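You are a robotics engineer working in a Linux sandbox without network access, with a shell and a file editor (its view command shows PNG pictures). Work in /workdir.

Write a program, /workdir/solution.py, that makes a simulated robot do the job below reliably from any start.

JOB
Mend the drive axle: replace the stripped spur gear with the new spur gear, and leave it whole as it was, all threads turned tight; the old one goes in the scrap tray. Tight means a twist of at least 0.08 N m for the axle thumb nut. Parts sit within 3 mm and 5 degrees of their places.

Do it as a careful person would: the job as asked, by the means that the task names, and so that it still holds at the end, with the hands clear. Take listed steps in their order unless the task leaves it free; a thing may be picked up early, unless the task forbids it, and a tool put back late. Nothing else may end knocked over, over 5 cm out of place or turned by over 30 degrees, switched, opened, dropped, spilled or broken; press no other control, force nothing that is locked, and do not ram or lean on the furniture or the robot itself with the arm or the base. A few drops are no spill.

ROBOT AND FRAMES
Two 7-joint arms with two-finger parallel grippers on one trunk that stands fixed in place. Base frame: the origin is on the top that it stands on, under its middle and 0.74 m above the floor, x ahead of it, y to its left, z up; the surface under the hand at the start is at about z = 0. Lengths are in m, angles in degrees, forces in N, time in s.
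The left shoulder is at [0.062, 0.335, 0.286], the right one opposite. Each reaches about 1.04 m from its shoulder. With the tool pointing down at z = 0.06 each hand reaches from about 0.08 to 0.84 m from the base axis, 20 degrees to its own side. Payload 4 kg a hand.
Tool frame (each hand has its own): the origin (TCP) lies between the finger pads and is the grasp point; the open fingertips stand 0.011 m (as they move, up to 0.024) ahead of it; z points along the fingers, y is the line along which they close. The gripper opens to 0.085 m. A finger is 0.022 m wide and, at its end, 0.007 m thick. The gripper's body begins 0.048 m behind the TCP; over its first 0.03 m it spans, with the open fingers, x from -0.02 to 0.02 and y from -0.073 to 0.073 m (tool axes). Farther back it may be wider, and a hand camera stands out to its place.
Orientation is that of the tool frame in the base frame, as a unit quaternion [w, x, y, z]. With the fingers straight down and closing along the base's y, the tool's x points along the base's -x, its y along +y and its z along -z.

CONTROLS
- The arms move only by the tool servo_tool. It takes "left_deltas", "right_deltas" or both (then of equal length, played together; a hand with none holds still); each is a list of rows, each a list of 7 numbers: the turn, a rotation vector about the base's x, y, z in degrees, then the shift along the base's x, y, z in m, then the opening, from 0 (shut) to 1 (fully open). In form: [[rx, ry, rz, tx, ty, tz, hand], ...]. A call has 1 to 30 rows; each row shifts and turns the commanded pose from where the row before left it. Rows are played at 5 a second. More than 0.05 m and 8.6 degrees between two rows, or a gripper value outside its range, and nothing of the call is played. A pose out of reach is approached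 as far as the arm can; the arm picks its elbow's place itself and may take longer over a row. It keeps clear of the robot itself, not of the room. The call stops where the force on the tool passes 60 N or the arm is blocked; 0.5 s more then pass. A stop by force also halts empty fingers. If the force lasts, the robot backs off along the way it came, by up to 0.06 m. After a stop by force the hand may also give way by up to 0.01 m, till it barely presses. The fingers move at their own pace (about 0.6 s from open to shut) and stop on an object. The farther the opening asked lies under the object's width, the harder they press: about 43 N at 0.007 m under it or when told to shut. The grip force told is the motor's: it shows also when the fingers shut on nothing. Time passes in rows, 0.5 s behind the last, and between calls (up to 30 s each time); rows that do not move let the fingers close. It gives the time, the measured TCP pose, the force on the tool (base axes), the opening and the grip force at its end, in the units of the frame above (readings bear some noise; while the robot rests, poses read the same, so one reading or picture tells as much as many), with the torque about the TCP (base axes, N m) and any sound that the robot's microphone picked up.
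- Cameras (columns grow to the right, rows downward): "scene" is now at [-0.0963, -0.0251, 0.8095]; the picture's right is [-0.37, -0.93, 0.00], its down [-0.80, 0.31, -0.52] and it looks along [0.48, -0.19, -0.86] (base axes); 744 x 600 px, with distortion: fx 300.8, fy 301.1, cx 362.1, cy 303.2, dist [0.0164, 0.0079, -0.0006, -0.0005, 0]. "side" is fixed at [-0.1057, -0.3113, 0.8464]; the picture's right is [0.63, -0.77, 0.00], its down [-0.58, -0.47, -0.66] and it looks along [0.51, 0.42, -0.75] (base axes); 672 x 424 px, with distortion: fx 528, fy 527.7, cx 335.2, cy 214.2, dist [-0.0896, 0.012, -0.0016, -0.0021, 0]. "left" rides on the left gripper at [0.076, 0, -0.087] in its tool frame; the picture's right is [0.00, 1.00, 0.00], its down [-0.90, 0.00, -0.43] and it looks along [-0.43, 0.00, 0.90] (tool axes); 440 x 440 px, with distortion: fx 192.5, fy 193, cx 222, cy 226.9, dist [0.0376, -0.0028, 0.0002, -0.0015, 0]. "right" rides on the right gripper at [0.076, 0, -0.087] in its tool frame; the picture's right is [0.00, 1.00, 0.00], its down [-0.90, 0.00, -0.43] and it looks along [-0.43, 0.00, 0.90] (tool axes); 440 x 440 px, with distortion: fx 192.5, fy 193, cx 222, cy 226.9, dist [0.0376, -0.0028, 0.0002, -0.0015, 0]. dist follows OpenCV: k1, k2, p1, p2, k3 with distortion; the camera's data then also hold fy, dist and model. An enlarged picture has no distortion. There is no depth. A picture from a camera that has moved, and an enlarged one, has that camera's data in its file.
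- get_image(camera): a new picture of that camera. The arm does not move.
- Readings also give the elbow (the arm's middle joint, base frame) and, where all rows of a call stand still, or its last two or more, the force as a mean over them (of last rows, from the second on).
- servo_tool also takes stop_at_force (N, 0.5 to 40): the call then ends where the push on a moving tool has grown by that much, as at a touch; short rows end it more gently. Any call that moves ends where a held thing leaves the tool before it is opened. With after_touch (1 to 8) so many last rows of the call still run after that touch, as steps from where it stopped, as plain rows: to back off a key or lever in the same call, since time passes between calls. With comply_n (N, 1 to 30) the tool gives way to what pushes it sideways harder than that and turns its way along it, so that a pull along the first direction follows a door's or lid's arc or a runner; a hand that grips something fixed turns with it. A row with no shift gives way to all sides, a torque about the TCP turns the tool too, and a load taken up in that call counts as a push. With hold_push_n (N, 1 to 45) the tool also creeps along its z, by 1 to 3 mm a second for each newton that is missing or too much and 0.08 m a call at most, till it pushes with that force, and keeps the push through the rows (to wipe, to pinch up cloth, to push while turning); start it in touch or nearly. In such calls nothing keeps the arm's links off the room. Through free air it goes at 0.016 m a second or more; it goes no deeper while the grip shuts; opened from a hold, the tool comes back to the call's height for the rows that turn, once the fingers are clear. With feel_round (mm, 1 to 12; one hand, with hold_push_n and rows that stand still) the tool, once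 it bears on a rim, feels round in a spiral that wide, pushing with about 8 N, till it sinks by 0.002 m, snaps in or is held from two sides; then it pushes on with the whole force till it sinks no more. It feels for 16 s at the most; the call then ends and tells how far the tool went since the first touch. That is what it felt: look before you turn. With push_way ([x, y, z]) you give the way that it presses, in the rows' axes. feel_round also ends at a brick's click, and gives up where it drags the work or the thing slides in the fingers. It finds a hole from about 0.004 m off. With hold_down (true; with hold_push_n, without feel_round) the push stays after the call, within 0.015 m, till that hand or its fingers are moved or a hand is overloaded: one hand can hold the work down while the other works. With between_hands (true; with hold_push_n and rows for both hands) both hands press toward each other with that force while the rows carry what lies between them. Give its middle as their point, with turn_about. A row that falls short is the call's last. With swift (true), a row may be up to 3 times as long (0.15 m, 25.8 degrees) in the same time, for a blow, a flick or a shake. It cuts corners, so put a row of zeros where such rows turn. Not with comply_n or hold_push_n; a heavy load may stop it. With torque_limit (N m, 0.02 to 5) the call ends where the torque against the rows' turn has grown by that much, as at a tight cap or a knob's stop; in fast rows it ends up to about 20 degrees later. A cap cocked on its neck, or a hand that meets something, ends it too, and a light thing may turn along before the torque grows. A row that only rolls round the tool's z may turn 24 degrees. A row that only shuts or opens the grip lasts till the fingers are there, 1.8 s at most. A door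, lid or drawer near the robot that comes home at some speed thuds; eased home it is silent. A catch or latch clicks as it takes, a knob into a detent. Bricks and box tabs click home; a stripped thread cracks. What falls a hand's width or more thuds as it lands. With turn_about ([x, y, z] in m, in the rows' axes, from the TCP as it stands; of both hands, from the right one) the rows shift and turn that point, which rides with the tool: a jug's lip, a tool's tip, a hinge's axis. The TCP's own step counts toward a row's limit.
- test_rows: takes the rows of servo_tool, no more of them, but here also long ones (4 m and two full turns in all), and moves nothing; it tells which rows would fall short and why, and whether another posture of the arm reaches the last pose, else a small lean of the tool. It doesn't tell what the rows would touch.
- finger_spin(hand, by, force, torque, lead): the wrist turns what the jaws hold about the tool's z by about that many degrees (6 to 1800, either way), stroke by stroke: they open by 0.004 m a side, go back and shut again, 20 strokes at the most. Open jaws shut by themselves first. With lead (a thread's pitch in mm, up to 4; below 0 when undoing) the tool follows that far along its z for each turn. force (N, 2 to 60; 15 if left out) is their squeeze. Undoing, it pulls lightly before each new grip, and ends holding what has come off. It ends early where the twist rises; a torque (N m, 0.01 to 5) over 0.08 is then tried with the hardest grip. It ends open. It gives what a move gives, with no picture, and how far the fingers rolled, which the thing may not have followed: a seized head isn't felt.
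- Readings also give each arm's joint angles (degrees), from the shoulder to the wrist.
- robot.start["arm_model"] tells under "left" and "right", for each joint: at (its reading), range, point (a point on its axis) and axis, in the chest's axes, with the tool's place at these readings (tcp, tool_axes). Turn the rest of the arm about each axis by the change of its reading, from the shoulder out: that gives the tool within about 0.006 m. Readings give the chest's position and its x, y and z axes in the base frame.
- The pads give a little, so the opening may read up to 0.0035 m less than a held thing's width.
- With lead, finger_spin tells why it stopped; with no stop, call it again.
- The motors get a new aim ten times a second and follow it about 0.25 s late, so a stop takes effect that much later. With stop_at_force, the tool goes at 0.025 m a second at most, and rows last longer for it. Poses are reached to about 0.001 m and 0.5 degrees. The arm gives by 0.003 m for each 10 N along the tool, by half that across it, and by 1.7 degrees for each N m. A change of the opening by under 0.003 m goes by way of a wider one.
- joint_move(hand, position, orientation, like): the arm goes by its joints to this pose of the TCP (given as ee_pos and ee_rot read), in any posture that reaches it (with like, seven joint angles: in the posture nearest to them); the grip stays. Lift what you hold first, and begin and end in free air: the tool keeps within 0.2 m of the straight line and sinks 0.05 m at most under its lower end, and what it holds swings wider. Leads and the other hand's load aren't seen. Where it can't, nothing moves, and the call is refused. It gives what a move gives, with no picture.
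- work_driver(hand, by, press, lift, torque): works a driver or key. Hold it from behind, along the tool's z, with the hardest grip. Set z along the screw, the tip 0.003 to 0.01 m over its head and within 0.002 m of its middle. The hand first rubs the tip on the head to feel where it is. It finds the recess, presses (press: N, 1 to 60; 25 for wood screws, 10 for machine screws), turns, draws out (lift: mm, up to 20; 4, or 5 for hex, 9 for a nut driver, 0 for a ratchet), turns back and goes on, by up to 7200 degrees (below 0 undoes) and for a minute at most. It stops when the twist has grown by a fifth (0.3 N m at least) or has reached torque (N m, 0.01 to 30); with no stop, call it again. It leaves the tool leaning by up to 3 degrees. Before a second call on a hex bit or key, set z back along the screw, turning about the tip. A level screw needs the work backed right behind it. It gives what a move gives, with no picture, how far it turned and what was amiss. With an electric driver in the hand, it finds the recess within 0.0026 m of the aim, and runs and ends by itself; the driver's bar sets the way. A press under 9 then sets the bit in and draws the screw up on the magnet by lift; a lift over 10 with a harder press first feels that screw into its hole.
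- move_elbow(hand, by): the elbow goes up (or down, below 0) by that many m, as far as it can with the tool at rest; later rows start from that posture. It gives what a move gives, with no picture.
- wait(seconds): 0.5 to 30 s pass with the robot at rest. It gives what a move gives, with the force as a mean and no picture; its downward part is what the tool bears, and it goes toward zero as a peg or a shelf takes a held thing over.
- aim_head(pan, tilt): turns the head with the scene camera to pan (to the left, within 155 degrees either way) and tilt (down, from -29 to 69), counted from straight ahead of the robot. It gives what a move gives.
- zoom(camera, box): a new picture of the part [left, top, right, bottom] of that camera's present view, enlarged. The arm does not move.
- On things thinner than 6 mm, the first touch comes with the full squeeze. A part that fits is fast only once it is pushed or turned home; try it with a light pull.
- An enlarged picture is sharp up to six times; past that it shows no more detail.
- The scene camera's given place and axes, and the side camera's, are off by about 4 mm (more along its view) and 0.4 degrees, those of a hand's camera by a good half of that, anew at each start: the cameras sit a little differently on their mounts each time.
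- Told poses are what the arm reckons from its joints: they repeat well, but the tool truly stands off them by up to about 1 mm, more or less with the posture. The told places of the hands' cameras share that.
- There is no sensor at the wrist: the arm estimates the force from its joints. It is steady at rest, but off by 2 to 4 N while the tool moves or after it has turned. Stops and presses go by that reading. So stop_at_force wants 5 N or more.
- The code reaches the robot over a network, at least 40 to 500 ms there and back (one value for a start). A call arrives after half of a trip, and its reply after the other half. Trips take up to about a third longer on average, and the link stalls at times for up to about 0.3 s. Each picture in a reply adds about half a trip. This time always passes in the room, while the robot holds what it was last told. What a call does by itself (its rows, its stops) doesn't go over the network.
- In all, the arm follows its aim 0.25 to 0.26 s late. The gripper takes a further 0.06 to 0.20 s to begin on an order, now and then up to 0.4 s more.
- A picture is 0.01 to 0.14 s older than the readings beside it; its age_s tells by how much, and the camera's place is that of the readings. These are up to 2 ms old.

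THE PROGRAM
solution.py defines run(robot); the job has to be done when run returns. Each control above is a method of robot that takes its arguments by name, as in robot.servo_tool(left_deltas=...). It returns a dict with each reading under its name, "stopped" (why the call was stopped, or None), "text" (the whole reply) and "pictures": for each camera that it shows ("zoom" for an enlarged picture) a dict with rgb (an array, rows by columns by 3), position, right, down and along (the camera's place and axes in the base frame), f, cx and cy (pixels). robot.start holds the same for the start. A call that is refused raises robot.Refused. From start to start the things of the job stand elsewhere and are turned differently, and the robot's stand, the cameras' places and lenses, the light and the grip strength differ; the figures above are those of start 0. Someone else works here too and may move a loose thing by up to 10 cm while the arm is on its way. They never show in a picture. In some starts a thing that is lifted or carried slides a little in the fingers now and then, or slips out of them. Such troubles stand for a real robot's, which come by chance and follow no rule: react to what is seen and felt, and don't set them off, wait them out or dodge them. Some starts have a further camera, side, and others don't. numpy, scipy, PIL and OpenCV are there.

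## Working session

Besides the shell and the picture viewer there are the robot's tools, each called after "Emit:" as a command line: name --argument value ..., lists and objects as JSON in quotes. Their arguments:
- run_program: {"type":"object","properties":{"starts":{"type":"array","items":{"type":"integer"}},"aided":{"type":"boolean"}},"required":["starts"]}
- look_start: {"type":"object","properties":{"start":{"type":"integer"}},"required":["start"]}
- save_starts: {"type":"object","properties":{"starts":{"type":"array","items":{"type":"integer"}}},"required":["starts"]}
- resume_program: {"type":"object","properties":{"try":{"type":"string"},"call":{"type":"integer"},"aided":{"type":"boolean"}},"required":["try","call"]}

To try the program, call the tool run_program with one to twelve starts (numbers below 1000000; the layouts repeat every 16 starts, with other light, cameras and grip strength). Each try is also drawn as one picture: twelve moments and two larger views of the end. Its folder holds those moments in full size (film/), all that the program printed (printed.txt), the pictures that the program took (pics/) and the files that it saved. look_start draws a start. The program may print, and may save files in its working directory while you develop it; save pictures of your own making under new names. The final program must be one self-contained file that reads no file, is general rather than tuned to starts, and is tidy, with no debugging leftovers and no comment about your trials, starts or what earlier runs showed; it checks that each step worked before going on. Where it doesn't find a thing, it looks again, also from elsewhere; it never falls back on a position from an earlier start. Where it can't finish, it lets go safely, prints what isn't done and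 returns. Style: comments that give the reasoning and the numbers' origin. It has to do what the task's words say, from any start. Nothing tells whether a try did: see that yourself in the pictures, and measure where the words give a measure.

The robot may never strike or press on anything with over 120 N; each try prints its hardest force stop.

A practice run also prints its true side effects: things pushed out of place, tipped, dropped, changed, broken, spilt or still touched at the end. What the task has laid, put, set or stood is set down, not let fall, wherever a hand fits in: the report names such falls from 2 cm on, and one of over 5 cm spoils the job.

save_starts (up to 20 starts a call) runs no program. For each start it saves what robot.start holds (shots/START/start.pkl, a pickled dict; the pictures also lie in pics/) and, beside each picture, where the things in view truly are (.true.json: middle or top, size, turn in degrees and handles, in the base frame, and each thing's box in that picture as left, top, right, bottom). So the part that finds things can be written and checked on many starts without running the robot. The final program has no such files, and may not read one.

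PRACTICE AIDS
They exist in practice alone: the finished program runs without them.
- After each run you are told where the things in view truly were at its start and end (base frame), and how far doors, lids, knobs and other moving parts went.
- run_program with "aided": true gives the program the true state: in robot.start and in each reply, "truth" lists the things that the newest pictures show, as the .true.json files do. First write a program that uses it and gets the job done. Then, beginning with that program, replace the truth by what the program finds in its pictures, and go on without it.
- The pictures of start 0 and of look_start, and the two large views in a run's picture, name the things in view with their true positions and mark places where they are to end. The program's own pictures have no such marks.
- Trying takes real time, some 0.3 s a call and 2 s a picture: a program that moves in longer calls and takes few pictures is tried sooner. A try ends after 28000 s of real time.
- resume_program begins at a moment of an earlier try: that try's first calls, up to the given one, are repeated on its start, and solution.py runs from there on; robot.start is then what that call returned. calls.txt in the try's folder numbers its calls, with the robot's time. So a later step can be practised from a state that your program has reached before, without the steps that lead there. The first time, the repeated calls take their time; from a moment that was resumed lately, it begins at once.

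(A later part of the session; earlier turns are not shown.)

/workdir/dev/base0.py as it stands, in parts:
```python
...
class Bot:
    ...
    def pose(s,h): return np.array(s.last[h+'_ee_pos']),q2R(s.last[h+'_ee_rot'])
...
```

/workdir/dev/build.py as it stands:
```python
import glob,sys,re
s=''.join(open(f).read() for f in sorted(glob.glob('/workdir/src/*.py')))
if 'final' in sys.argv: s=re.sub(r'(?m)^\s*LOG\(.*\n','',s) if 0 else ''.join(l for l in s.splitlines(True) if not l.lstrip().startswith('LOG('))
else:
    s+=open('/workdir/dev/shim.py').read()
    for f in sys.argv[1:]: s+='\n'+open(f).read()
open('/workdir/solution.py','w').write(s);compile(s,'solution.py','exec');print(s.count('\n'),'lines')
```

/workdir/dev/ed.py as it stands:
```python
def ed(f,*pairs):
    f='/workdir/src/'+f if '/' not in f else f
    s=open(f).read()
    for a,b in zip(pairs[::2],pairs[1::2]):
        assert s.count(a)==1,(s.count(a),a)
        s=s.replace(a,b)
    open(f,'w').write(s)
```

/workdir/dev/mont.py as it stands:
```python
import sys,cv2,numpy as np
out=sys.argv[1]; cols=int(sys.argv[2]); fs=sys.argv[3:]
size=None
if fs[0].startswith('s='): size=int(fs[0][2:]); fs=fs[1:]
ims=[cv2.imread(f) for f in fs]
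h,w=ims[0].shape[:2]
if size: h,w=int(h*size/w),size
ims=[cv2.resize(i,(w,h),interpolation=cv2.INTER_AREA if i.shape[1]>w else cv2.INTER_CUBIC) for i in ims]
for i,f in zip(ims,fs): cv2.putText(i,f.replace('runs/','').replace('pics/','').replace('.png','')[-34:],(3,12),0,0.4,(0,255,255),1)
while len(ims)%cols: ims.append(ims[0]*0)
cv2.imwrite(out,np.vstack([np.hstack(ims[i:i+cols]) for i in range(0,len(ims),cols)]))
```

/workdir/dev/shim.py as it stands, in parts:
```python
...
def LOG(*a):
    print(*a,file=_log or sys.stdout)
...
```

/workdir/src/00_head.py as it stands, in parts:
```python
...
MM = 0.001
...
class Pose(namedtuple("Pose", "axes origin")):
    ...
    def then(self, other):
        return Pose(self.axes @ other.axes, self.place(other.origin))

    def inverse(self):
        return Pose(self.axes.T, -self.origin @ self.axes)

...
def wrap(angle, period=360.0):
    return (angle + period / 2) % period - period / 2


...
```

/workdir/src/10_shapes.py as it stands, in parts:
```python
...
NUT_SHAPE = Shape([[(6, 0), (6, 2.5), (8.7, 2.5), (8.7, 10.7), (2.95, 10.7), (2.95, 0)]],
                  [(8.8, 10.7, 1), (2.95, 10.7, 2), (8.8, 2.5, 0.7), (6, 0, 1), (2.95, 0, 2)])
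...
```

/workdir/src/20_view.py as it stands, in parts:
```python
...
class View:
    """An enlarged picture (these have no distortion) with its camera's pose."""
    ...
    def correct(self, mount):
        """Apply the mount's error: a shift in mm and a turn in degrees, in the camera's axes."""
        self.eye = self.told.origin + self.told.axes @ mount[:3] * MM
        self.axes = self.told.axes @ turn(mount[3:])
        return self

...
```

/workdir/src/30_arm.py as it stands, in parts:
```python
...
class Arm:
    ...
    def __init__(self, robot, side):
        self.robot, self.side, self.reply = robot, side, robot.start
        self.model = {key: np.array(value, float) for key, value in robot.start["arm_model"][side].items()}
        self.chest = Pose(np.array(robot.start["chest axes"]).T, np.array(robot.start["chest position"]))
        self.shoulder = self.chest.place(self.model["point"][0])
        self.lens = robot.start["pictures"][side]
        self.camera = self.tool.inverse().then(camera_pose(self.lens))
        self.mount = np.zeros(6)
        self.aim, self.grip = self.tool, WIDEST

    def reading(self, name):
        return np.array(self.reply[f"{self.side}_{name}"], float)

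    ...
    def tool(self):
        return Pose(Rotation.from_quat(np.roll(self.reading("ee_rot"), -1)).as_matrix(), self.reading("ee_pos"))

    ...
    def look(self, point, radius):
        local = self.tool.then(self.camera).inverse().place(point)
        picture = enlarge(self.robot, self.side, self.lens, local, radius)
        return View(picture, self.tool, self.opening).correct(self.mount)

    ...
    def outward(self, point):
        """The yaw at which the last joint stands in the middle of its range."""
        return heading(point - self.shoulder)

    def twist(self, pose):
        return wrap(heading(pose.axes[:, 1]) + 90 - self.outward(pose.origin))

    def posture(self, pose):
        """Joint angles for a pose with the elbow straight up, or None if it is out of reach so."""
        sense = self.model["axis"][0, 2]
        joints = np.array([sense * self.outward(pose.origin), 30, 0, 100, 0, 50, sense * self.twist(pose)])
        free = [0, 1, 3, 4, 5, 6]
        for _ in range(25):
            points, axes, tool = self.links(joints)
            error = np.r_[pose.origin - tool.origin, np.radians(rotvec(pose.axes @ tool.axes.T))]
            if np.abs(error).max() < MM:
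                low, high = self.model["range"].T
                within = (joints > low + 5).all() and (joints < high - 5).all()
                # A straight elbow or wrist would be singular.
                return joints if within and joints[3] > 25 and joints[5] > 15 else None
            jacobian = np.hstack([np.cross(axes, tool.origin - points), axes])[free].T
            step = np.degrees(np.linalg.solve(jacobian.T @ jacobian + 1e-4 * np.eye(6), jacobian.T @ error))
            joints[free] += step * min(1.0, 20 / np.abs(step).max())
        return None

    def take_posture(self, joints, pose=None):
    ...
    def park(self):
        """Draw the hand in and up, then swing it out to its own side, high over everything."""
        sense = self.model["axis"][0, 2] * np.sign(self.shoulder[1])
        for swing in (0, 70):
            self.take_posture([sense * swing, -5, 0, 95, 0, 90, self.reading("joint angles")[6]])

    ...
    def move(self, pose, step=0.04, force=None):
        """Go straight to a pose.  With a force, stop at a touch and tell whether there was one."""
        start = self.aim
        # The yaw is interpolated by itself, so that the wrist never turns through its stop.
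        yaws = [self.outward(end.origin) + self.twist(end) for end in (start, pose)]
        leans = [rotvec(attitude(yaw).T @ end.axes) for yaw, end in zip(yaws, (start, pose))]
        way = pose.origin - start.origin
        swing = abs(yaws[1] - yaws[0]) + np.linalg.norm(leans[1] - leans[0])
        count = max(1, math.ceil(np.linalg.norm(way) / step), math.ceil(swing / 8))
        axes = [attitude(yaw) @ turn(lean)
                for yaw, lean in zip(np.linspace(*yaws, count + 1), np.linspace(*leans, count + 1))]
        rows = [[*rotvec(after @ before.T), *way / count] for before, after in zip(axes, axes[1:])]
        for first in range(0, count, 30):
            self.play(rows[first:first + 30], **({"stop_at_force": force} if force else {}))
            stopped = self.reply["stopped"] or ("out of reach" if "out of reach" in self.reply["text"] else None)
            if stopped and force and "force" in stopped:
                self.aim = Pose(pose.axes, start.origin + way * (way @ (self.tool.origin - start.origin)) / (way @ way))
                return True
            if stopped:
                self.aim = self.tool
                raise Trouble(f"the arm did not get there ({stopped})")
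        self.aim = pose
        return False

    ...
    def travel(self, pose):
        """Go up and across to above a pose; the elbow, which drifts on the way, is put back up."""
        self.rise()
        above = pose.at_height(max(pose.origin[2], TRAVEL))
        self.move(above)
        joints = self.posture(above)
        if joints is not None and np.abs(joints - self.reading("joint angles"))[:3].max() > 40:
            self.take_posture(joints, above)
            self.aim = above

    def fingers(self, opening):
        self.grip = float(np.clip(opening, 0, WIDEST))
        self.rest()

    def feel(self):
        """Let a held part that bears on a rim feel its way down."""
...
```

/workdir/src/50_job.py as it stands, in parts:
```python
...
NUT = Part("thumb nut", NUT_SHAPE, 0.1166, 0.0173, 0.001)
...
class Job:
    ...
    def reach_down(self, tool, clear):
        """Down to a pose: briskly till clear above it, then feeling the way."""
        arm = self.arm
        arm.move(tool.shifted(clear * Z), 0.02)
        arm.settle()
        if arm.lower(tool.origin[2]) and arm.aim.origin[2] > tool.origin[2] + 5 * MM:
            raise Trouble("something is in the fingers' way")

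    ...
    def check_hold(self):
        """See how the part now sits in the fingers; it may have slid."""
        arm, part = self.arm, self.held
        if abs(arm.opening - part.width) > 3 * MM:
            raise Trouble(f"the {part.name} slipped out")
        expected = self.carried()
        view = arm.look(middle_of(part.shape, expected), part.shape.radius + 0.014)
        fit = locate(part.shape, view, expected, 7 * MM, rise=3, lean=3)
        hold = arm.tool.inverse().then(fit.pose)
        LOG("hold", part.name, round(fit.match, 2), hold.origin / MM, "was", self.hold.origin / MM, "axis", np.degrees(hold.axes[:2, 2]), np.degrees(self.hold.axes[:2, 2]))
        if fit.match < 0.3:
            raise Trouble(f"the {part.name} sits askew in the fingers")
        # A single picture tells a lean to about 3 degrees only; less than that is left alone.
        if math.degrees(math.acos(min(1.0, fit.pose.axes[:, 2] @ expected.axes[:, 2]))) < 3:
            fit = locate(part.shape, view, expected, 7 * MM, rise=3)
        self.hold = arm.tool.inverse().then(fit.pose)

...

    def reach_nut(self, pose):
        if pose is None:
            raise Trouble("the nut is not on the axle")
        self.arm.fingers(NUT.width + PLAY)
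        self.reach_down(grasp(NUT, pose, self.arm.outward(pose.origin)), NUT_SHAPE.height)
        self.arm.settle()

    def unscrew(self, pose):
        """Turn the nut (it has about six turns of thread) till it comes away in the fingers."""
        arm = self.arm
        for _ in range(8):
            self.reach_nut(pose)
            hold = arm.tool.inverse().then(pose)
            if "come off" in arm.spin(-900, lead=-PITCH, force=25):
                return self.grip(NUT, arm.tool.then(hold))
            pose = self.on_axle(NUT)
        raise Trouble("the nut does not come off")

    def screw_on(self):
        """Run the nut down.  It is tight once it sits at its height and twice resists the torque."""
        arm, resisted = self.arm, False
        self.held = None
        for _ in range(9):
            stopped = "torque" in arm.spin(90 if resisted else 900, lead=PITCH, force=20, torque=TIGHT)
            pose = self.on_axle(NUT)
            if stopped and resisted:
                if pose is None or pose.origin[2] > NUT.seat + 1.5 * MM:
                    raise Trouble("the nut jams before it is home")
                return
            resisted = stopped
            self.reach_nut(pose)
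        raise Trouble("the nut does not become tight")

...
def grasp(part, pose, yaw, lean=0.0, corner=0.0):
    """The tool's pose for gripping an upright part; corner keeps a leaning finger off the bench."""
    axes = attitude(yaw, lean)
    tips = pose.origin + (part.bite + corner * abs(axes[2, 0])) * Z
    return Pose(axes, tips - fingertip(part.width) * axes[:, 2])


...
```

View /workdir/pics/a.png

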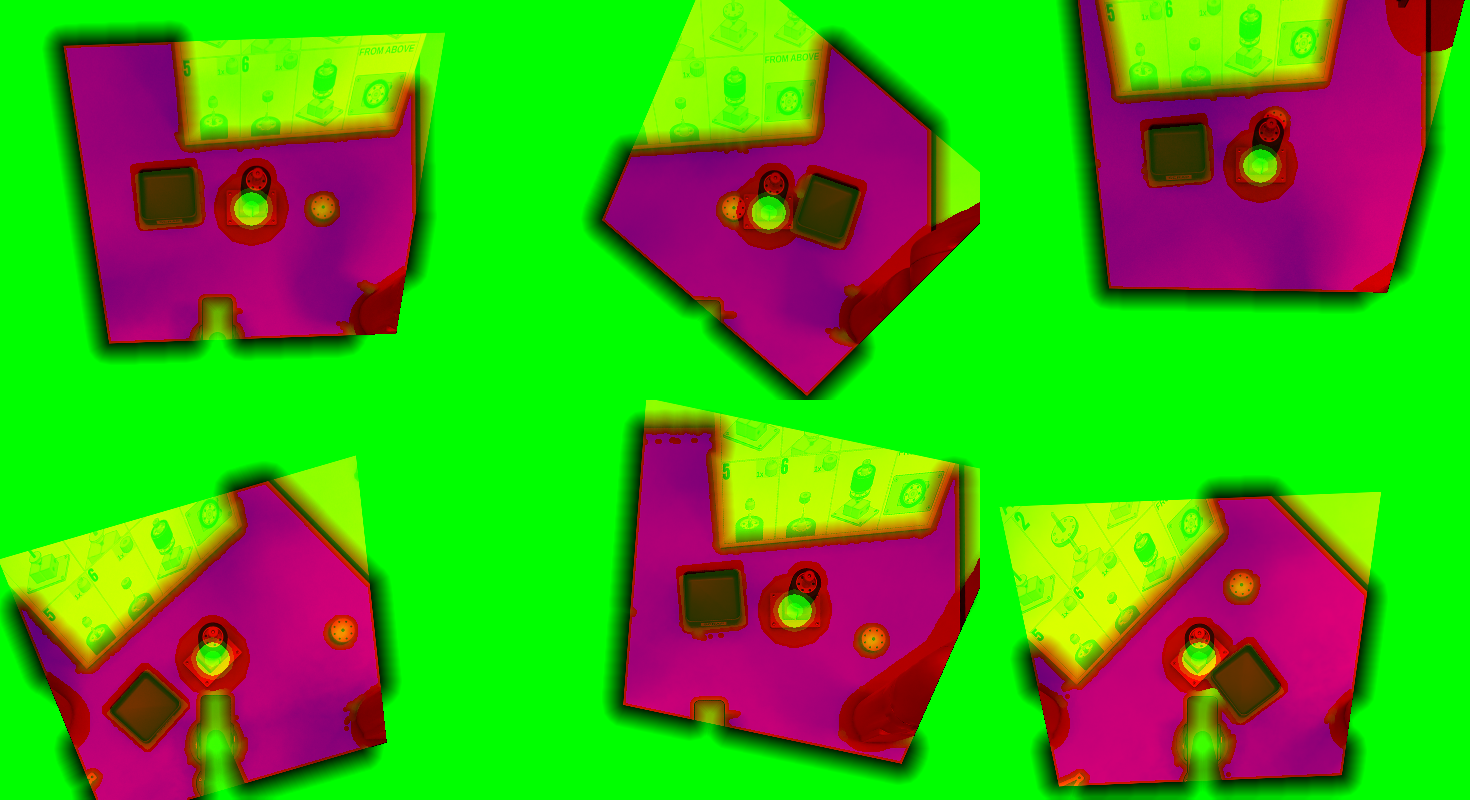

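Emit:
run_program --starts '[0,1]' --aided true

```text
start 0: the program ran to its end; ended at 302 s after 86 calls; force stops 0; side effects: ax nut is still touched; picture: runs/010_start0/film.png
truly, at the start (base frame, m): new spur gear middle [0.26, 0.032, 0.005], turned 86.0 degrees; foam wheel middle [0.377, -0.07, 0.089], turned -90.0 degrees; thrust cone middle [0.377, -0.07, 0.109], turned -90.0 degrees; axle thumb nut middle [0.377, -0.07, 0.122], turned -90.0 degrees; stripped spur gear middle [0.377, -0.07, 0.055], turned -90.0 degrees; scrap top [0.397, 0.095, 0.004], turned -87.0 degrees; drive axle leaflet middle [0.609, -0.025, 0.133], turned -98.0 degrees; scrap tray middle [0.397, 0.095, 0.013], turned -87.0 degrees; upper wishbone middle [0.38, 0.296, 0.004], turned -94.0 degrees; lower wishbone middle [0.293, 0.326, 0.023], turned -87.0 degrees; cross brace middle [0.462, 0.32, 0.004], turned -85.0 degrees
truly, at the end (base frame, m): new spur gear middle [0.26, 0.032, 0.005], turned 86.0 degrees; foam wheel middle [0.377, -0.07, 0.089], turned -90.0 degrees; thrust cone middle [0.377, -0.07, 0.109], turned -90.0 degrees; axle thumb nut middle [0.341, -0.072, 0.158], turned -32.0 degrees; stripped spur gear middle [0.377, -0.07, 0.055], turned -90.0 degrees; scrap top [0.397, 0.095, 0.004], turned -87.0 degrees; scrap tray middle [0.397, 0.095, 0.013], turned -87.0 degrees; drive axle leaflet middle [0.609, -0.025, 0.133], turned -98.0 degrees; folded club t-shirt middle [0.12, -0.592, 0.031], turned -89.0 degrees; folded club t-shirt middle [0.123, -0.588, 0.01], turned -91.0 degrees; upper wishbone middle [0.38, 0.296, 0.004], turned -94.0 degrees; blue pit towel middle [0.39, -0.637, 0.021], its own corners [[0.355, -0.599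, 0.001], [0.305, -0.708, 0.002], [0.541, -0.642, 0.001], [0.402, -0.528, 0.001]], 26% lying open; cross brace middle [0.462, 0.32, 0.004], turned -85.0 degrees
Trying again: the arm did not get there (out of reach).
Trying again: the arm did not get there (out of reach).
Trying again: the arm did not get there (out of reach).
Trying again: the arm did not get there (out of reach).
Trying again: the arm did not get there (out of reach).
Stopped, as the arm did not get there (out of reach). Not done: take off the thumb nut; take off the thrust cone; take off the foam wheel; take off the drive hub; lay the stripped gear in the scrap tray; put on the new gear; put on the drive hub; put on the foam wheel; put on the thrust cone; put on the thumb nut.

start 1: the program ran to its end; ended at 145 s after 53 calls; force stops 0; side effects: none; picture: runs/010_start1/film.png
truly, at the start (base frame, m): new spur gear middle [0.275, -0.211, 0.005], turned 56.0 degrees; drive hub middle [0.277, -0.07, 0.07], turned -90.0 degrees; foam wheel middle [0.277, -0.07, 0.089], turned -90.0 degrees; thrust cone middle [0.277, -0.07, 0.109], turned -90.0 degrees; axle thumb nut middle [0.277, -0.07, 0.122], turned -90.0 degrees; stripped spur gear middle [0.277, -0.07, 0.055], turned -90.0 degrees; scrap top [0.297, 0.095, 0.004], turned -87.0 degrees; drive axle leaflet middle [0.512, -0.142, 0.133], turned -86.0 degrees; scrap tray middle [0.297, 0.095, 0.013], turned -87.0 degrees; cross brace middle [0.362, 0.32, 0.004], turned -85.0 degrees; upper wishbone middle [0.28, 0.296, 0.004], turned -94.0 degrees
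truly, at the end (base frame, m): new spur gear middle [0.275, -0.211, 0.005], turned 56.0 degrees; drive hub middle [0.277, -0.07, 0.07], turned -90.0 degrees; foam wheel middle [0.277, -0.07, 0.089], turned -90.0 degrees; thrust cone middle [0.277, -0.07, 0.109], turned -90.0 degrees; axle thumb nut middle [0.277, -0.07, 0.124], turned -71.0 degrees; stripped spur gear middle [0.277, -0.07, 0.055], turned -90.0 degrees; scrap top [0.297, 0.095, 0.004], turned -87.0 degrees; scrap tray middle [0.297, 0.095, 0.013], turned -87.0 degrees; drive axle leaflet middle [0.512, -0.142, 0.133], turned -86.0 degrees; folded club t-shirt middle [0.019, -0.592, 0.031], turned -89.0 degrees; blue pit towel middle [0.29, -0.637, 0.021], its own corners [[0.254, -0.599, 0.001], [0.204, -0.708, 0.002], [0.441, -0.643, 0.001], [0.302, -0.529, 0.001]], 26% lying open; folded club t-shirt middle [0.022, -0.588, 0.01], turned -91.0 degrees; upper wishbone middle [0.28, 0.296, 0.004], turned -94.0 degrees; cross brace middle [0.362, 0.32, 0.004], turned -85.0 degrees
Trying again: the arm did not get there (out of reach).
Trying again: the arm did not get there (out of reach).
Trying again: the arm did not get there (out of reach).
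Trying again: the arm did not get there (out of reach).
Trying again: the arm did not get there (out of reach).
Stopped, as the arm did not get there (out of reach). Not done: take off the thumb nut; take off the thrust cone; take off the foam wheel; take off the drive hub; lay the stripped gear in the scrap tray; put on the new gear; put on the drive hub; put on the foam wheel; put on the thrust cone; put on the thumb nut.
```

```bash
cd /workdir; grep -v " rest \| settle " runs/010_start0/log.txt | cut -c1-250 | head -80; grep -m3 -B2 "out of reach" runs/010_start1/log.txt | cut -c1-420
```

```text
===== find the axle
  #1 zoom scene find_axle
      TRUE new spur gear [0.26, 0.032, 0.005] 86.0 0
      TRUE foam wheel [0.377, -0.07, 0.089] -90.0 0
      TRUE thrust cone [0.377, -0.07, 0.109] -90.0 0
      TRUE axle thumb nut [0.377, -0.07, 0.122] -90.0 0
      TRUE stripped spur gear [0.377, -0.07, 0.055] -90.0 0
      TRUE drive axle leaflet [0.609, -0.025, 0.133] -98.0 0
      TRUE scrap tray [0.397, 0.095, 0.013] -87.0 0
  #2 zoom scene survey
  #3 take_posture t 6.6 [ 337.7 -329.2  395.5] F [0.8, 0.3, 1.5] o 0.0851 g 0.0 j [ -1  -5  -1  95   0  90 145] |  
  #4 take_posture t 10.5 [ 156.4 -590.2  395. ] F [3.6, 1.5, 2.9] o 0.0851 g 0.0 j [-63  -5   6  95   0  90 144] |  
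  #5 take_posture t 18.5 [378.6 -63.1 259.6] F [1.5, -0.6, 2.3] o 0.0851 g 0.1 j [51 29  0 77  0 74  0] |  
  #7 move t 20.7 [378.6 -63.7 220.5] F [1.1, 0.0, 2.1] o 0.0851 g 0.1 j [50 31  0 81  0 68  0] |  
  #9 zoom left calibrate
  #10 move t 24.9 [339. -24. 179.] F [1.5, -1.3, 3.4] o 0.0851 g 0.0 j [51 27 -1 97  1 56  0] |  
  #12 zoom left calibrate
  #13 move t 30.2 [376.7 -70.9 161. ] F [2.8, -0.2, 5.1] o 0.0851 g 0.1 j [ 61  35  16  86 -10  60 -61] |  
  #15 zoom left calibrate
  #16 move t 37.7 [378.2 -72.3 160.3] F [1.8, -0.3, 2.5] o 0.0851 g 0.0 j [ 40  37 -20  85  14  60  60] |  
  #18 zoom left calibrate
  #19 move t 43.4 [378.1 -69.4 160.2] F [3.8, -1.6, 4.7] o 0.0851 g 0.0 j [50 35 -3 86  2 59 -1] |  
  #21 zoom left calibrate
===== find the new gear
  #22 zoom scene survey
  #23 zoom scene views_about
search new gear [(0.9, array([262.14,  31.09,  -0.  ])), (0.41, array([546.58,  43.81,   0.  ])), (0.25, array([551.79,  90.51,  -0.  ]))]
===== find the scrap tray
  #24 zoom scene views_about
===== take off the thumb nut
  #25 move t 51.8 [377.7 -68.6 178.1] F [2.3, -0.4, 2.8] o 0.0851 g 0.0 j [50 34 -3 85  2 62 -1] |  
  #26 move t 52.8 [378.8 -70.6 177.9] F [2.1, 0.7, 3.7] o 0.0851 g 0.0 j [50 34 -3 84  2 62 -1] |  
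  #29 zoom left on_axle
on_axle thumb nut 0.7 [ 0.18 -0.06  0.08] -0.19
  #31 move t 58.1 [378.6 -70.  152.3] F [1.5, -1.5, 4.3] o 0.0317 g 0.0 j [51 36 -1 86  1 58  0] |  
  #35 move t 64.0 [378.3 -70.3 141.7] F [-0.9, 0.0, -0.3] o 0.0317 g 0.0 j [51 36 -1 87  1 57  0] |  
  #36 spin t 139.6 [379.1 -69.8 142.4] F [-0.3, -1.3, -2.4] o 0.0272 g 0.0 j [  74   40   39   88  -28   62 -157] |  ['fingers rolled: -900.0', 'strokes: 6']
  #37 move t 140.9 [378.9 -69.6 178. ] F [-0.4, 0.6, -1.9] o 0.0311 g 0.0 j [  75   38   40   85  -26   67 -158] |  
  #38 move t 146.2 [379.3 -70.2 178.2] F [-0.4, 0.7, -0.4] o 0.0311 g 0.1 j [48 34 -6 84  4 62 -3] |  
  #41 zoom left on_axle
      TRUE axle thumb nut [0.377, -0.07, 0.124] 98.0 0
on_axle thumb nut 0.66 [0.01 0.03 2.05] 2.08
  #43 move t 152.0 [379.3 -69.6 154.9] F [-0.5, 0.9, -1.1] o 0.0317 g 0.0 j [48 36 -6 86  4 58 -4] |  
  #45 move t 155.3 [378.4 -70.6 143.7] F [0.1, -0.1, 0.7] o 0.0317 g 0.1 j [48 36 -6 87  5 56 -4] |  
  #48 spin t 234.1 [378.7 -69.1 146.1] F [0.3, 0.1, -1.0] o 0.0265 g 0.1 j [  74   39   38   88  -27   61 -157] |  ['fingers rolled: -900.0', 'strokes: 6']
  #49 move t 235.2 [378.7 -69.  178.4] F [-0.2, -0.9, -1.2] o 0.0317 g 0.0 j [  74   37   39   86  -26   66 -158] |  
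  #50 move t 240.5 [378.3 -69.3 177.7] F [0.3, -0.9, -0.6] o 0.0317 g 0.0 j [48 34 -7 84  5 62 -4] |  
  #53 zoom left on_axle
      TRUE axle thumb nut [0.377, -0.07, 0.126] -83.0 0
on_axle thumb nut 0.69 [ 0.01 -0.03  4.32] 4.26
  #55 move t 246.9 [378.5 -69.2 156.8] F [-1.2, 1.0, 1.1] o 0.0311 g 0.1 j [48 36 -7 86  6 59 -5] |  
  #59 move t 252.8 [378.2 -70.4 146.2] F [2.1, -0.2, -0.1] o 0.0311 g 0.1 j [47 36 -7 87  5 57 -4] |  
  #60 spin t 278.7 [378.8 -69.1 152.1] F [-1.6, 1.1, -2.8] o 0.0173 g 43.0 j [  79   42   49   88  -34   66 -172] | it has come off its thread and is still held ['fingers rolled: -380.0', 'strokes: 3']
  #62 move t 280.7 [379.3 -69.6 155.4] F [2.5, 1.7, -0.1] o 0.0173 g 43.3 j [  81   43   52   87  -36   68 -170] |  
  #63 zoom scene survey
      TRUE axle thumb nut [0.377, -0.07, 0.135] -63.0 1
  #64 zoom left check_hold
      TRUE axle thumb nut [0.377, -0.07, 0.135] -63.0 0
hold thumb nut 0.64 [ 0.94 -0.89 24.5 ] was [-0.11 -0.14 25.34] axis [1.49 0.72] [0.26 0.  ]
choose 0 0 0.0
  #65 move t 283.0 [378.6 -69.9 178.3] F [0.2, -0.4, -0.5] o 0.0173 g 42.6 j [  81   42   53   85  -34   70 -171] |  
  #66 move t 285.1 [350.1 -72.7 178.1] F [0.1, -0.9, -0.7] o 0.0173 g 42.9 j [  91   80  117   89  -80  117 -175] |  ['left hand out of reach, approached as far as the arm can: row 5 (row 5: joint 6, 7 at its end (1 is at the shoulder); short by 0.00
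PRINT Trying again: the arm did not get there (out of reach).
  #68 zoom scene survey
      TRUE axle thumb nut [0.347, -0.073, 0.158] -33.0 0
  #69 zoom left check_hold
hold thumb nut 0.66 [ 1.4  -0.81 24.55] was [ 0.74 -0.78 25.1 ] axis [0.68 1.07] [0.25 0.  ]
choose 0 0 0.0
  #70 move t 288.5 [348.5 -72.3 178. ] F [0.4, -0.9, -1.1] o 0.0173 g 42.7 j [  91   80  117   90  -80  117 -175] |  ['left hand out of reach, approached as far as the arm can: row 1 (row 1: joint 6, 7 at its end (1 is at the shoulder); short by 0.01
PRINT Trying again: the arm did not get there (out of reach).
  #72 zoom scene survey
      TRUE axle thumb nut [0.346, -0.073, 0.158] -33.0 0
  #73 zoom left check_hold
hold thumb nut 0.67 [ 1.21 -1.13 24.28] was [ 1.33 -0.63 24.82] axis [1.34 1.15] [ 0.22 -0.01]
choose 0 0 0.0
  #74 move t 291.9 [347.  -72.7 178.1] F [0.8, 0.4, -0.5] o 0.0173 g 42.8 j [  91   80  117   90  -80  117 -176] |  ['left hand out of reach, approached as far as the arm can: row 1 (row 1: joint 6, 7 at its end (1 is at the shoulder); short by 0.017
PRINT Trying again: the arm did not get there (out of reach).
  #76 zoom scene survey
      TRUE axle thumb nut [0.345, -0.073, 0.158] -32.0 0
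  #77 zoom left check_hold
  #36 spin t 128.0 [276.9 -69.8 144.2] F [3.8, 0.0, -1.2] o 0.0263 g 0.0 j [  90   35   43  100  -28   56 -175] |  ['fingers rolled: -741.0', 'strokes: 6']
  #37 move t 129.0 [276.6 -70.1 178.5] F [3.4, 0.4, -1.2] o 0.0317 g 0.1 j [  95   34   53   98  -30   63 -172] |  
  #38 move t 130.3 [276.8 -69.4 178.1] F [3.1, -1.1, -1.9] o 0.0317 g 0.1 j [ 107   52   86   98  -53   82 -175] |  ["left hand out of reach, approached as far as the arm can: row 4 (row 4: the arm would meet the robot's body; short by 0.0 m and 8.0 degrees)"]
PRINT Trying again: the arm did not get there (out of reach).
  #39 rest t 131.3 [277.  -69.4 178.4] F [3.0, -0.7, -1.9] o 0.0317 g 0.1 j [ 107   52   86   98  -53   82 -175] |  
  #40 rest t 132.5 [276.9 -69.5 178.4] F [3.5, -0.5, -2.2] o 0.0457 g 0.0 j [ 107   52   86   98  -53   82 -175] |  
  #41 move t 133.3 [276.9 -69.5 178.5] F [3.3, -0.5, -2.1] o 0.0457 g 0.1 j [ 107   52   86   98  -53   82 -175] |  ["left hand out of reach, approached as far as the arm can: row 1 (row 1: the arm would meet the robot's body; short by 0.0 m and 8.0 degrees)"]
```

```bash
cd /workdir && python - <<'E'
exec(open('/workdir/dev/ed.py').read())
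ed('30_arm.py','''        yaws = [self.outward(end.origin) + self.twist(end) for end in (start, pose)]
''','''        wound = self.sense * self.reading("joint angles")[6]
        yaws = [self.outward(start.origin) + wound + wrap(self.twist(start) - wound),
                self.outward(pose.origin) + self.twist(pose)]
''','''        sense = self.model["axis"][0, 2]
        joints = np.array([sense * self.outward(pose.origin), 30, 0, 100, 0, 50, sense * self.twist(pose)])''',
'''        joints = np.array([self.sense * self.outward(pose.origin), 30, 0, 100, 0, 50, self.sense * self.twist(pose)])''',
'''        sense = self.model["axis"][0, 2] * np.sign(self.shoulder[1])
        for swing in (0, 70):
            self.take_posture([sense * swing,''','''        for swing in (0, 70 * np.sign(self.shoulder[1])):
            self.take_posture([self.sense * swing,''',
'''        self.lens =''','''        self.sense = self.model["axis"][0, 2]  # the two arms count their joints in opposite senses
        self.lens =''',
'''        return View(picture, self.tool, self.opening).correct(self.mount)''',
'''        tool = Pose(self.tool.axes, picture["position"] - self.tool.axes @ self.camera.origin)
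        return View(picture, tool, self.opening).correct(self.mount)''',
'''        self.move(above)
        joints = self.posture(above)
        if joints is not None and np.abs(joints - self.reading("joint angles"))[:3].max() > 40:
            self.take_posture(joints, above)
            self.aim = above
''','''        self.move(above)
        self.straighten()

    def straighten(self):
        """The elbow drifts sideways as the hand turns; put it back up when it has gone far."""
        aim = self.aim
        joints = self.posture(aim)
        if joints is not None and np.abs(joints - self.reading("joint angles"))[:3].max() > 45:
            if self.take_posture(joints, aim):
                self.move(aim)
''','''"""Go up and across to above a pose; the elbow, which drifts on the way, is put back up."""''','''"""Go up and across to above a pose."""''')
ed('50_job.py','''        hold = arm.tool.inverse().then(fit.pose)
        LOG''','''        hold = view.tool.inverse().then(fit.pose)
        LOG''','''        self.hold = arm.tool.inverse().then(fit.pose)''','''        self.hold = view.tool.inverse().then(fit.pose)''',
'''    def reach_nut(self, pose):
''','''    def reach_nut(self, pose, twist):
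        """Set the open fingers round the nut, with the wrist turned back by half a stroke."""
''','''        self.reach_down(grasp(NUT, pose, self.arm.outward(pose.origin)), NUT_SHAPE.height)''',
'''        self.reach_down(grasp(NUT, pose, self.arm.outward(pose.origin) + twist), NUT_SHAPE.height + 3 * MM)''',
'''            self.reach_nut(pose)
            hold''','''            self.reach_nut(pose, -60)
            hold''','''            resisted = stopped
            self.reach_nut(pose)''','''            resisted = stopped
            self.reach_nut(pose, 60)''')
E
python dev/build.py
```

```text
1202 lines
```

Emit:
run_program --starts '[0,1,2,14]' --aided true

```text
start 0: the program ran to its end; ended at 505 s after 190 calls; force stops 0; side effects: ax worn is still touched; picture: runs/011_start0/film.png
truly, at the start (base frame, m): new spur gear middle [0.26, 0.032, 0.005], turned 86.0 degrees; foam wheel middle [0.377, -0.07, 0.089], turned -90.0 degrees; thrust cone middle [0.377, -0.07, 0.109], turned -90.0 degrees; axle thumb nut middle [0.377, -0.07, 0.122], turned -90.0 degrees; stripped spur gear middle [0.377, -0.07, 0.055], turned -90.0 degrees; scrap top [0.397, 0.095, 0.004], turned -87.0 degrees; drive axle leaflet middle [0.609, -0.025, 0.133], turned -98.0 degrees; scrap tray middle [0.397, 0.095, 0.013], turned -87.0 degrees; upper wishbone middle [0.38, 0.296, 0.004], turned -94.0 degrees; lower wishbone middle [0.293, 0.326, 0.023], turned -87.0 degrees; cross brace middle [0.462, 0.32, 0.004], turned -85.0 degrees
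truly, at the end (base frame, m): new spur gear middle [0.26, 0.032, 0.005], turned 86.0 degrees; drive hub middle [0.202, -0.032, 0.01], turned -107.0 degrees; foam wheel middle [0.281, -0.165, 0.017], turned -104.0 degrees; thrust cone middle [0.399, -0.21, 0.007], turned -36.0 degrees; axle thumb nut middle [0.239, -0.093, 0.006], turned -128.0 degrees; stripped spur gear middle [0.397, 0.096, 0.162], turned -74.0 degrees; scrap top [0.397, 0.095, 0.004], turned -87.0 degrees; scrap tray middle [0.397, 0.095, 0.013], turned -87.0 degrees; drive axle leaflet middle [0.609, -0.025, 0.133], turned -98.0 degrees; upper wishbone middle [0.38, 0.296, 0.004], turned -94.0 degrees; cross brace middle [0.462, 0.32, 0.004], turned -85.0 degrees; lower wishbone middle [0.293, 0.326, 0.023], turned -87.0 degrees; bumper plate middle [0.514, 0.355, 0.004], turned -93.0 degrees; right steering block middle [0.378, 0.386, 0.009], turned -95.0 degrees; kingpin spring middle [0.452, 0.395, 0.006], turned -90.0 degrees; folded club t-shirt middle [0.12, -0.592, 0.031], turned -89.0 degrees
Trying again: the scrap tray is no longer there.
Trying again: the scrap tray is no longer there.
Trying again: the scrap tray is no longer there.
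Trying again: the scrap tray is no longer there.
Trying again: the scrap tray is no longer there.
Stopped, as the scrap tray is no longer there. Not done: lay the stripped gear in the scrap tray; put on the new gear; put on the drive hub; put on the foam wheel; put on the thrust cone; put on the thumb nut.

start 1: the program ran to its end; ended at 486 s after 204 calls; force stops 0; side effects: ax worn is still touched; picture: runs/011_start1/film.png
truly, at the start (base frame, m): new spur gear middle [0.275, -0.211, 0.005], turned 56.0 degrees; drive hub middle [0.277, -0.07, 0.07], turned -90.0 degrees; foam wheel middle [0.277, -0.07, 0.089], turned -90.0 degrees; thrust cone middle [0.277, -0.07, 0.109], turned -90.0 degrees; axle thumb nut middle [0.277, -0.07, 0.122], turned -90.0 degrees; stripped spur gear middle [0.277, -0.07, 0.055], turned -90.0 degrees; scrap top [0.297, 0.095, 0.004], turned -87.0 degrees; drive axle leaflet middle [0.512, -0.142, 0.133], turned -86.0 degrees; scrap tray middle [0.297, 0.095, 0.013], turned -87.0 degrees; cross brace middle [0.362, 0.32, 0.004], turned -85.0 degrees; upper wishbone middle [0.28, 0.296, 0.004], turned -94.0 degrees
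truly, at the end (base frame, m): new spur gear middle [0.275, -0.211, 0.005], turned 56.0 degrees; drive hub middle [0.1, -0.153, 0.01], turned -114.0 degrees; foam wheel middle [0.184, -0.166, 0.017], turned -105.0 degrees; thrust cone middle [0.162, 0.014, 0.007], turned -101.0 degrees; axle thumb nut middle [0.138, -0.095, 0.006], turned -145.0 degrees; stripped spur gear middle [0.298, 0.096, 0.164], turned -102.0 degrees; scrap top [0.297, 0.095, 0.004], turned -87.0 degrees; scrap tray middle [0.297, 0.095, 0.013], turned -87.0 degrees; upper wishbone middle [0.28, 0.296, 0.004], turned -94.0 degrees; cross brace middle [0.362, 0.32, 0.004], turned -85.0 degrees; lower wishbone middle [0.194, 0.326, 0.023], turned -87.0 degrees; bumper plate middle [0.414, 0.355, 0.004], turned -93.0 degrees; drive axle leaflet middle [0.512, -0.142, 0.133], turned -86.0 degrees; right steering block middle [0.278, 0.386, 0.009], turned -95.0 degrees; kingpin spring middle [0.352, 0.395, 0.006], turned -90.0 degrees; riser block middle [0.192, 0.41, 0.004], turned -86.0 degrees
Trying again: the scrap tray is no longer there.
Trying again: the scrap tray is no longer there.
Trying again: the scrap tray is no longer there.
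Trying again: the scrap tray is no longer there.
Trying again: the scrap tray is no longer there.
Stopped, as the scrap tray is no longer there. Not done: lay the stripped gear in the scrap tray; put on the new gear; put on the drive hub; put on the foam wheel; put on the thrust cone; put on the thumb nut.

start 2: the program ran to its end; ended at 502 s after 196 calls; force stops 0; side effects: ax worn is still touched; picture: runs/011_start2/film.png
truly, at the start (base frame, m): new spur gear middle [0.282, -0.051, 0.005], turned -91.0 degrees; foam wheel middle [0.277, -0.12, 0.089], turned -90.0 degrees; thrust cone middle [0.277, -0.12, 0.109], turned -90.0 degrees; axle thumb nut middle [0.277, -0.12, 0.122], turned -90.0 degrees; stripped spur gear middle [0.277, -0.12, 0.055], turned -90.0 degrees; scrap top [0.28, -0.235, 0.004], turned -19.0 degrees; drive axle leaflet middle [0.508, 0.003, 0.133], turned -85.0 degrees; scrap tray middle [0.28, -0.235, 0.013], turned -19.0 degrees
truly, at the end (base frame, m): new spur gear middle [0.282, -0.051, 0.005], turned -91.0 degrees; drive hub middle [0.152, -0.211, 0.01], turned -106.0 degrees; foam wheel middle [0.172, -0.036, 0.017], turned -99.0 degrees; thrust cone middle [0.237, 0.016, 0.007], turned -87.0 degrees; axle thumb nut middle [0.137, -0.142, 0.006], turned -141.0 degrees; stripped spur gear middle [0.277, -0.235, 0.162], turned -155.0 degrees; scrap top [0.28, -0.235, 0.004], turned -19.0 degrees; scrap tray middle [0.28, -0.235, 0.013], turned -19.0 degrees; drive axle leaflet middle [0.508, 0.003, 0.133], turned -85.0 degrees; folded club t-shirt middle [0.02, -0.642, 0.031], turned -89.0 degrees; blue pit towel middle [0.291, -0.687, 0.021], its own corners [[0.255, -0.649, 0.001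], [0.205, -0.758, 0.002], [0.441, -0.692, 0.001], [0.302, -0.578, 0.001]], 26% lying open; folded club t-shirt middle [0.023, -0.638, 0.01], turned -91.0 degrees
Trying again: the scrap tray is no longer there.
Trying again: the scrap tray is no longer there.
Trying again: the scrap tray is no longer there.
Trying again: the scrap tray is no longer there.
Trying again: the scrap tray is no longer there.
Stopped, as the scrap tray is no longer there. Not done: lay the stripped gear in the scrap tray; put on the new gear; put on the drive hub; put on the foam wheel; put on the thrust cone; put on the thumb nut.

start 14: the program ran to its end; ended at 512 s after 209 calls; force stops 0; side effects: ax worn is still touched; picture: runs/011_start14/film.png
truly, at the start (base frame, m): new spur gear middle [0.317, -0.078, 0.005], turned -38.0 degrees; foam wheel middle [0.175, 0.005, 0.089], turned -45.0 degrees; thrust cone middle [0.175, 0.005, 0.109], turned -45.0 degrees; axle thumb nut middle [0.175, 0.005, 0.122], turned -45.0 degrees; stripped spur gear middle [0.175, 0.005, 0.055], turned -45.0 degrees; scrap top [0.124, -0.085, 0.004], turned 37.0 degrees; drive axle leaflet middle [0.34, 0.172, 0.133], turned -44.0 degrees; blue pit towel middle [0.585, -0.386, 0.021], its own corners [[0.533, -0.385, 0.001], [0.574, -0.498, 0.002], [0.695, -0.284, 0.001], [0.517, -0.302, 0.001]], 26% lying open; folded club t-shirt middle [0.362, -0.547, 0.031], turned -44.0 degrees; folded club t-shirt middle [0.361, -0.542, 0.01], turned -46.0 degrees
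truly, at the end (base frame, m): new spur gear middle [0.317, -0.078, 0.005], turned -38.0 degrees; foam wheel middle [0.003, -0.138, 0.017], turned -71.0 degrees; thrust cone middle [0.199, -0.173, 0.007], turned -73.0 degrees; axle thumb nut middle [0.25, -0.135, 0.006], turned -159.0 degrees; stripped spur gear middle [0.124, -0.086, 0.162], turned 80.0 degrees; scrap top [0.124, -0.085, 0.004], turned 37.0 degrees; scrap tray middle [0.124, -0.085, 0.013], turned 37.0 degrees; drive axle leaflet middle [0.34, 0.172, 0.133], turned -44.0 degrees; folded club t-shirt middle [0.362, -0.547, 0.031], turned -44.0 degrees; folded club t-shirt middle [0.361, -0.542, 0.01], turned -46.0 degrees
Trying again: the scrap tray is no longer there.
Trying again: the scrap tray is no longer there.
Trying again: the scrap tray is no longer there.
Trying again: the scrap tray is no longer there.
Trying again: the scrap tray is no longer there.
Stopped, as the scrap tray is no longer there. Not done: lay the stripped gear in the scrap tray; put on the new gear; put on the drive hub; put on the foam wheel; put on the thrust cone; put on the thumb nut.
```

```bash
cd /workdir; grep -h "^hold\|^on_axle\|^choose" runs/011_start{0,14}/log.txt | cut -c1-150 | awk 'NR<=19 || (NR>29&&NR<49)'; python dev/mont.py pics/a.png 4 s=350 $(for s in 0 1 2 14; do ls runs/011_start$s/*scrap.png | head -1; done)
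```

```text
on_axle thumb nut 0.73 [-0.17 -0.03  0.17] 0.31
on_axle thumb nut 0.67 [-0.14 -0.07  2.03] 2.1
on_axle thumb nut 0.72 [-0.32 -0.26  4.26] 4.25
hold thumb nut 0.66 [ 2.3  -0.52 23.7 ] was [-0.06  0.05 25.15] axis [0.7  1.43] [ 0.19 -0.28]
choose 0 0 0.0
on_axle thrust cone 0.88 [ 0.24 -0.72  1.17] -0.17
choose -60 0 1.1
hold thrust cone 0.74 [ 1.   -0.85 28.41] was [ 0.13 -0.04 28.97] axis [-0.21  0.7 ] [0.13 0.22]
choose 0 0 0.0
on_axle foam wheel 0.94 [ 0.02 -0.    0.77] 0.73
choose 0 0 23.6
hold foam wheel 0.85 [ 0.78 -0.61 29.18] was [ 0.06  0.26 28.87] axis [ 0.38 -0.86] [-0.05 -0.1 ]
choose 0 0 0.0
on_axle drive hub 0.79 [ 0.09 -0.35  1.28] 0.5
choose 0 0 0.0
hold drive hub 0.7 [ 0.8  -0.88 27.54] was [-0.24  0.18 28.8 ] axis [2.05 0.21] [ 0.1  -0.05]
choose 0 0 0.0
on_axle stripped gear 0.81 [-0.17  0.04 -0.46] -0.1
choose -31 24 12.7
hold stripped gear 0.75 [-0.09 -0.5  22.45] was [ 0.28 -0.66 22.25] axis [24.05 -1.16] [23.08 -0.11]
choose -31 24 22.6
on_axle thumb nut 0.67 [-0.18 -0.08 -0.14] -0.18
on_axle thumb nut 0.78 [-0.03 -0.42  2.72] 2.01
on_axle thumb nut 0.74 [-0.19 -0.13  4.02] 3.9
hold thumb nut 0.78 [-0.19  0.65 24.89] was [ 0.13 -0.35 25.6 ] axis [ 0.13 -1.1 ] [0.1  0.05]
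choose 0 0 0.0
on_axle thrust cone 0.92 [-0.1  -1.03  1.84] -0.03
choose 15 0 1.0
hold thrust cone 0.69 [ 0.1   0.27 29.28] was [ 0.49  0.05 29.13] axis [-0.02 -0.35] [-0.41 -0.04]
choose 0 0 0.0
on_axle foam wheel 0.95 [0.31 0.05 0.52] 0.43
choose 0 0 23.9
hold foam wheel 0.85 [-0.29  0.35 29.71] was [ 0.09 -0.12 29.47] axis [0.2  0.43] [0. 0.]
choose 0 0 0.0
on_axle drive hub 0.78 [ 0.25 -0.67  2.37] 0.61
choose 30 0 0.0
hold drive hub 0.63 [ 0.03  0.6  28.98] was [-0.03 -0.22 29.49] axis [ 1.52 -0.18] [0.19 0.17]
choose 0 0 0.0
```

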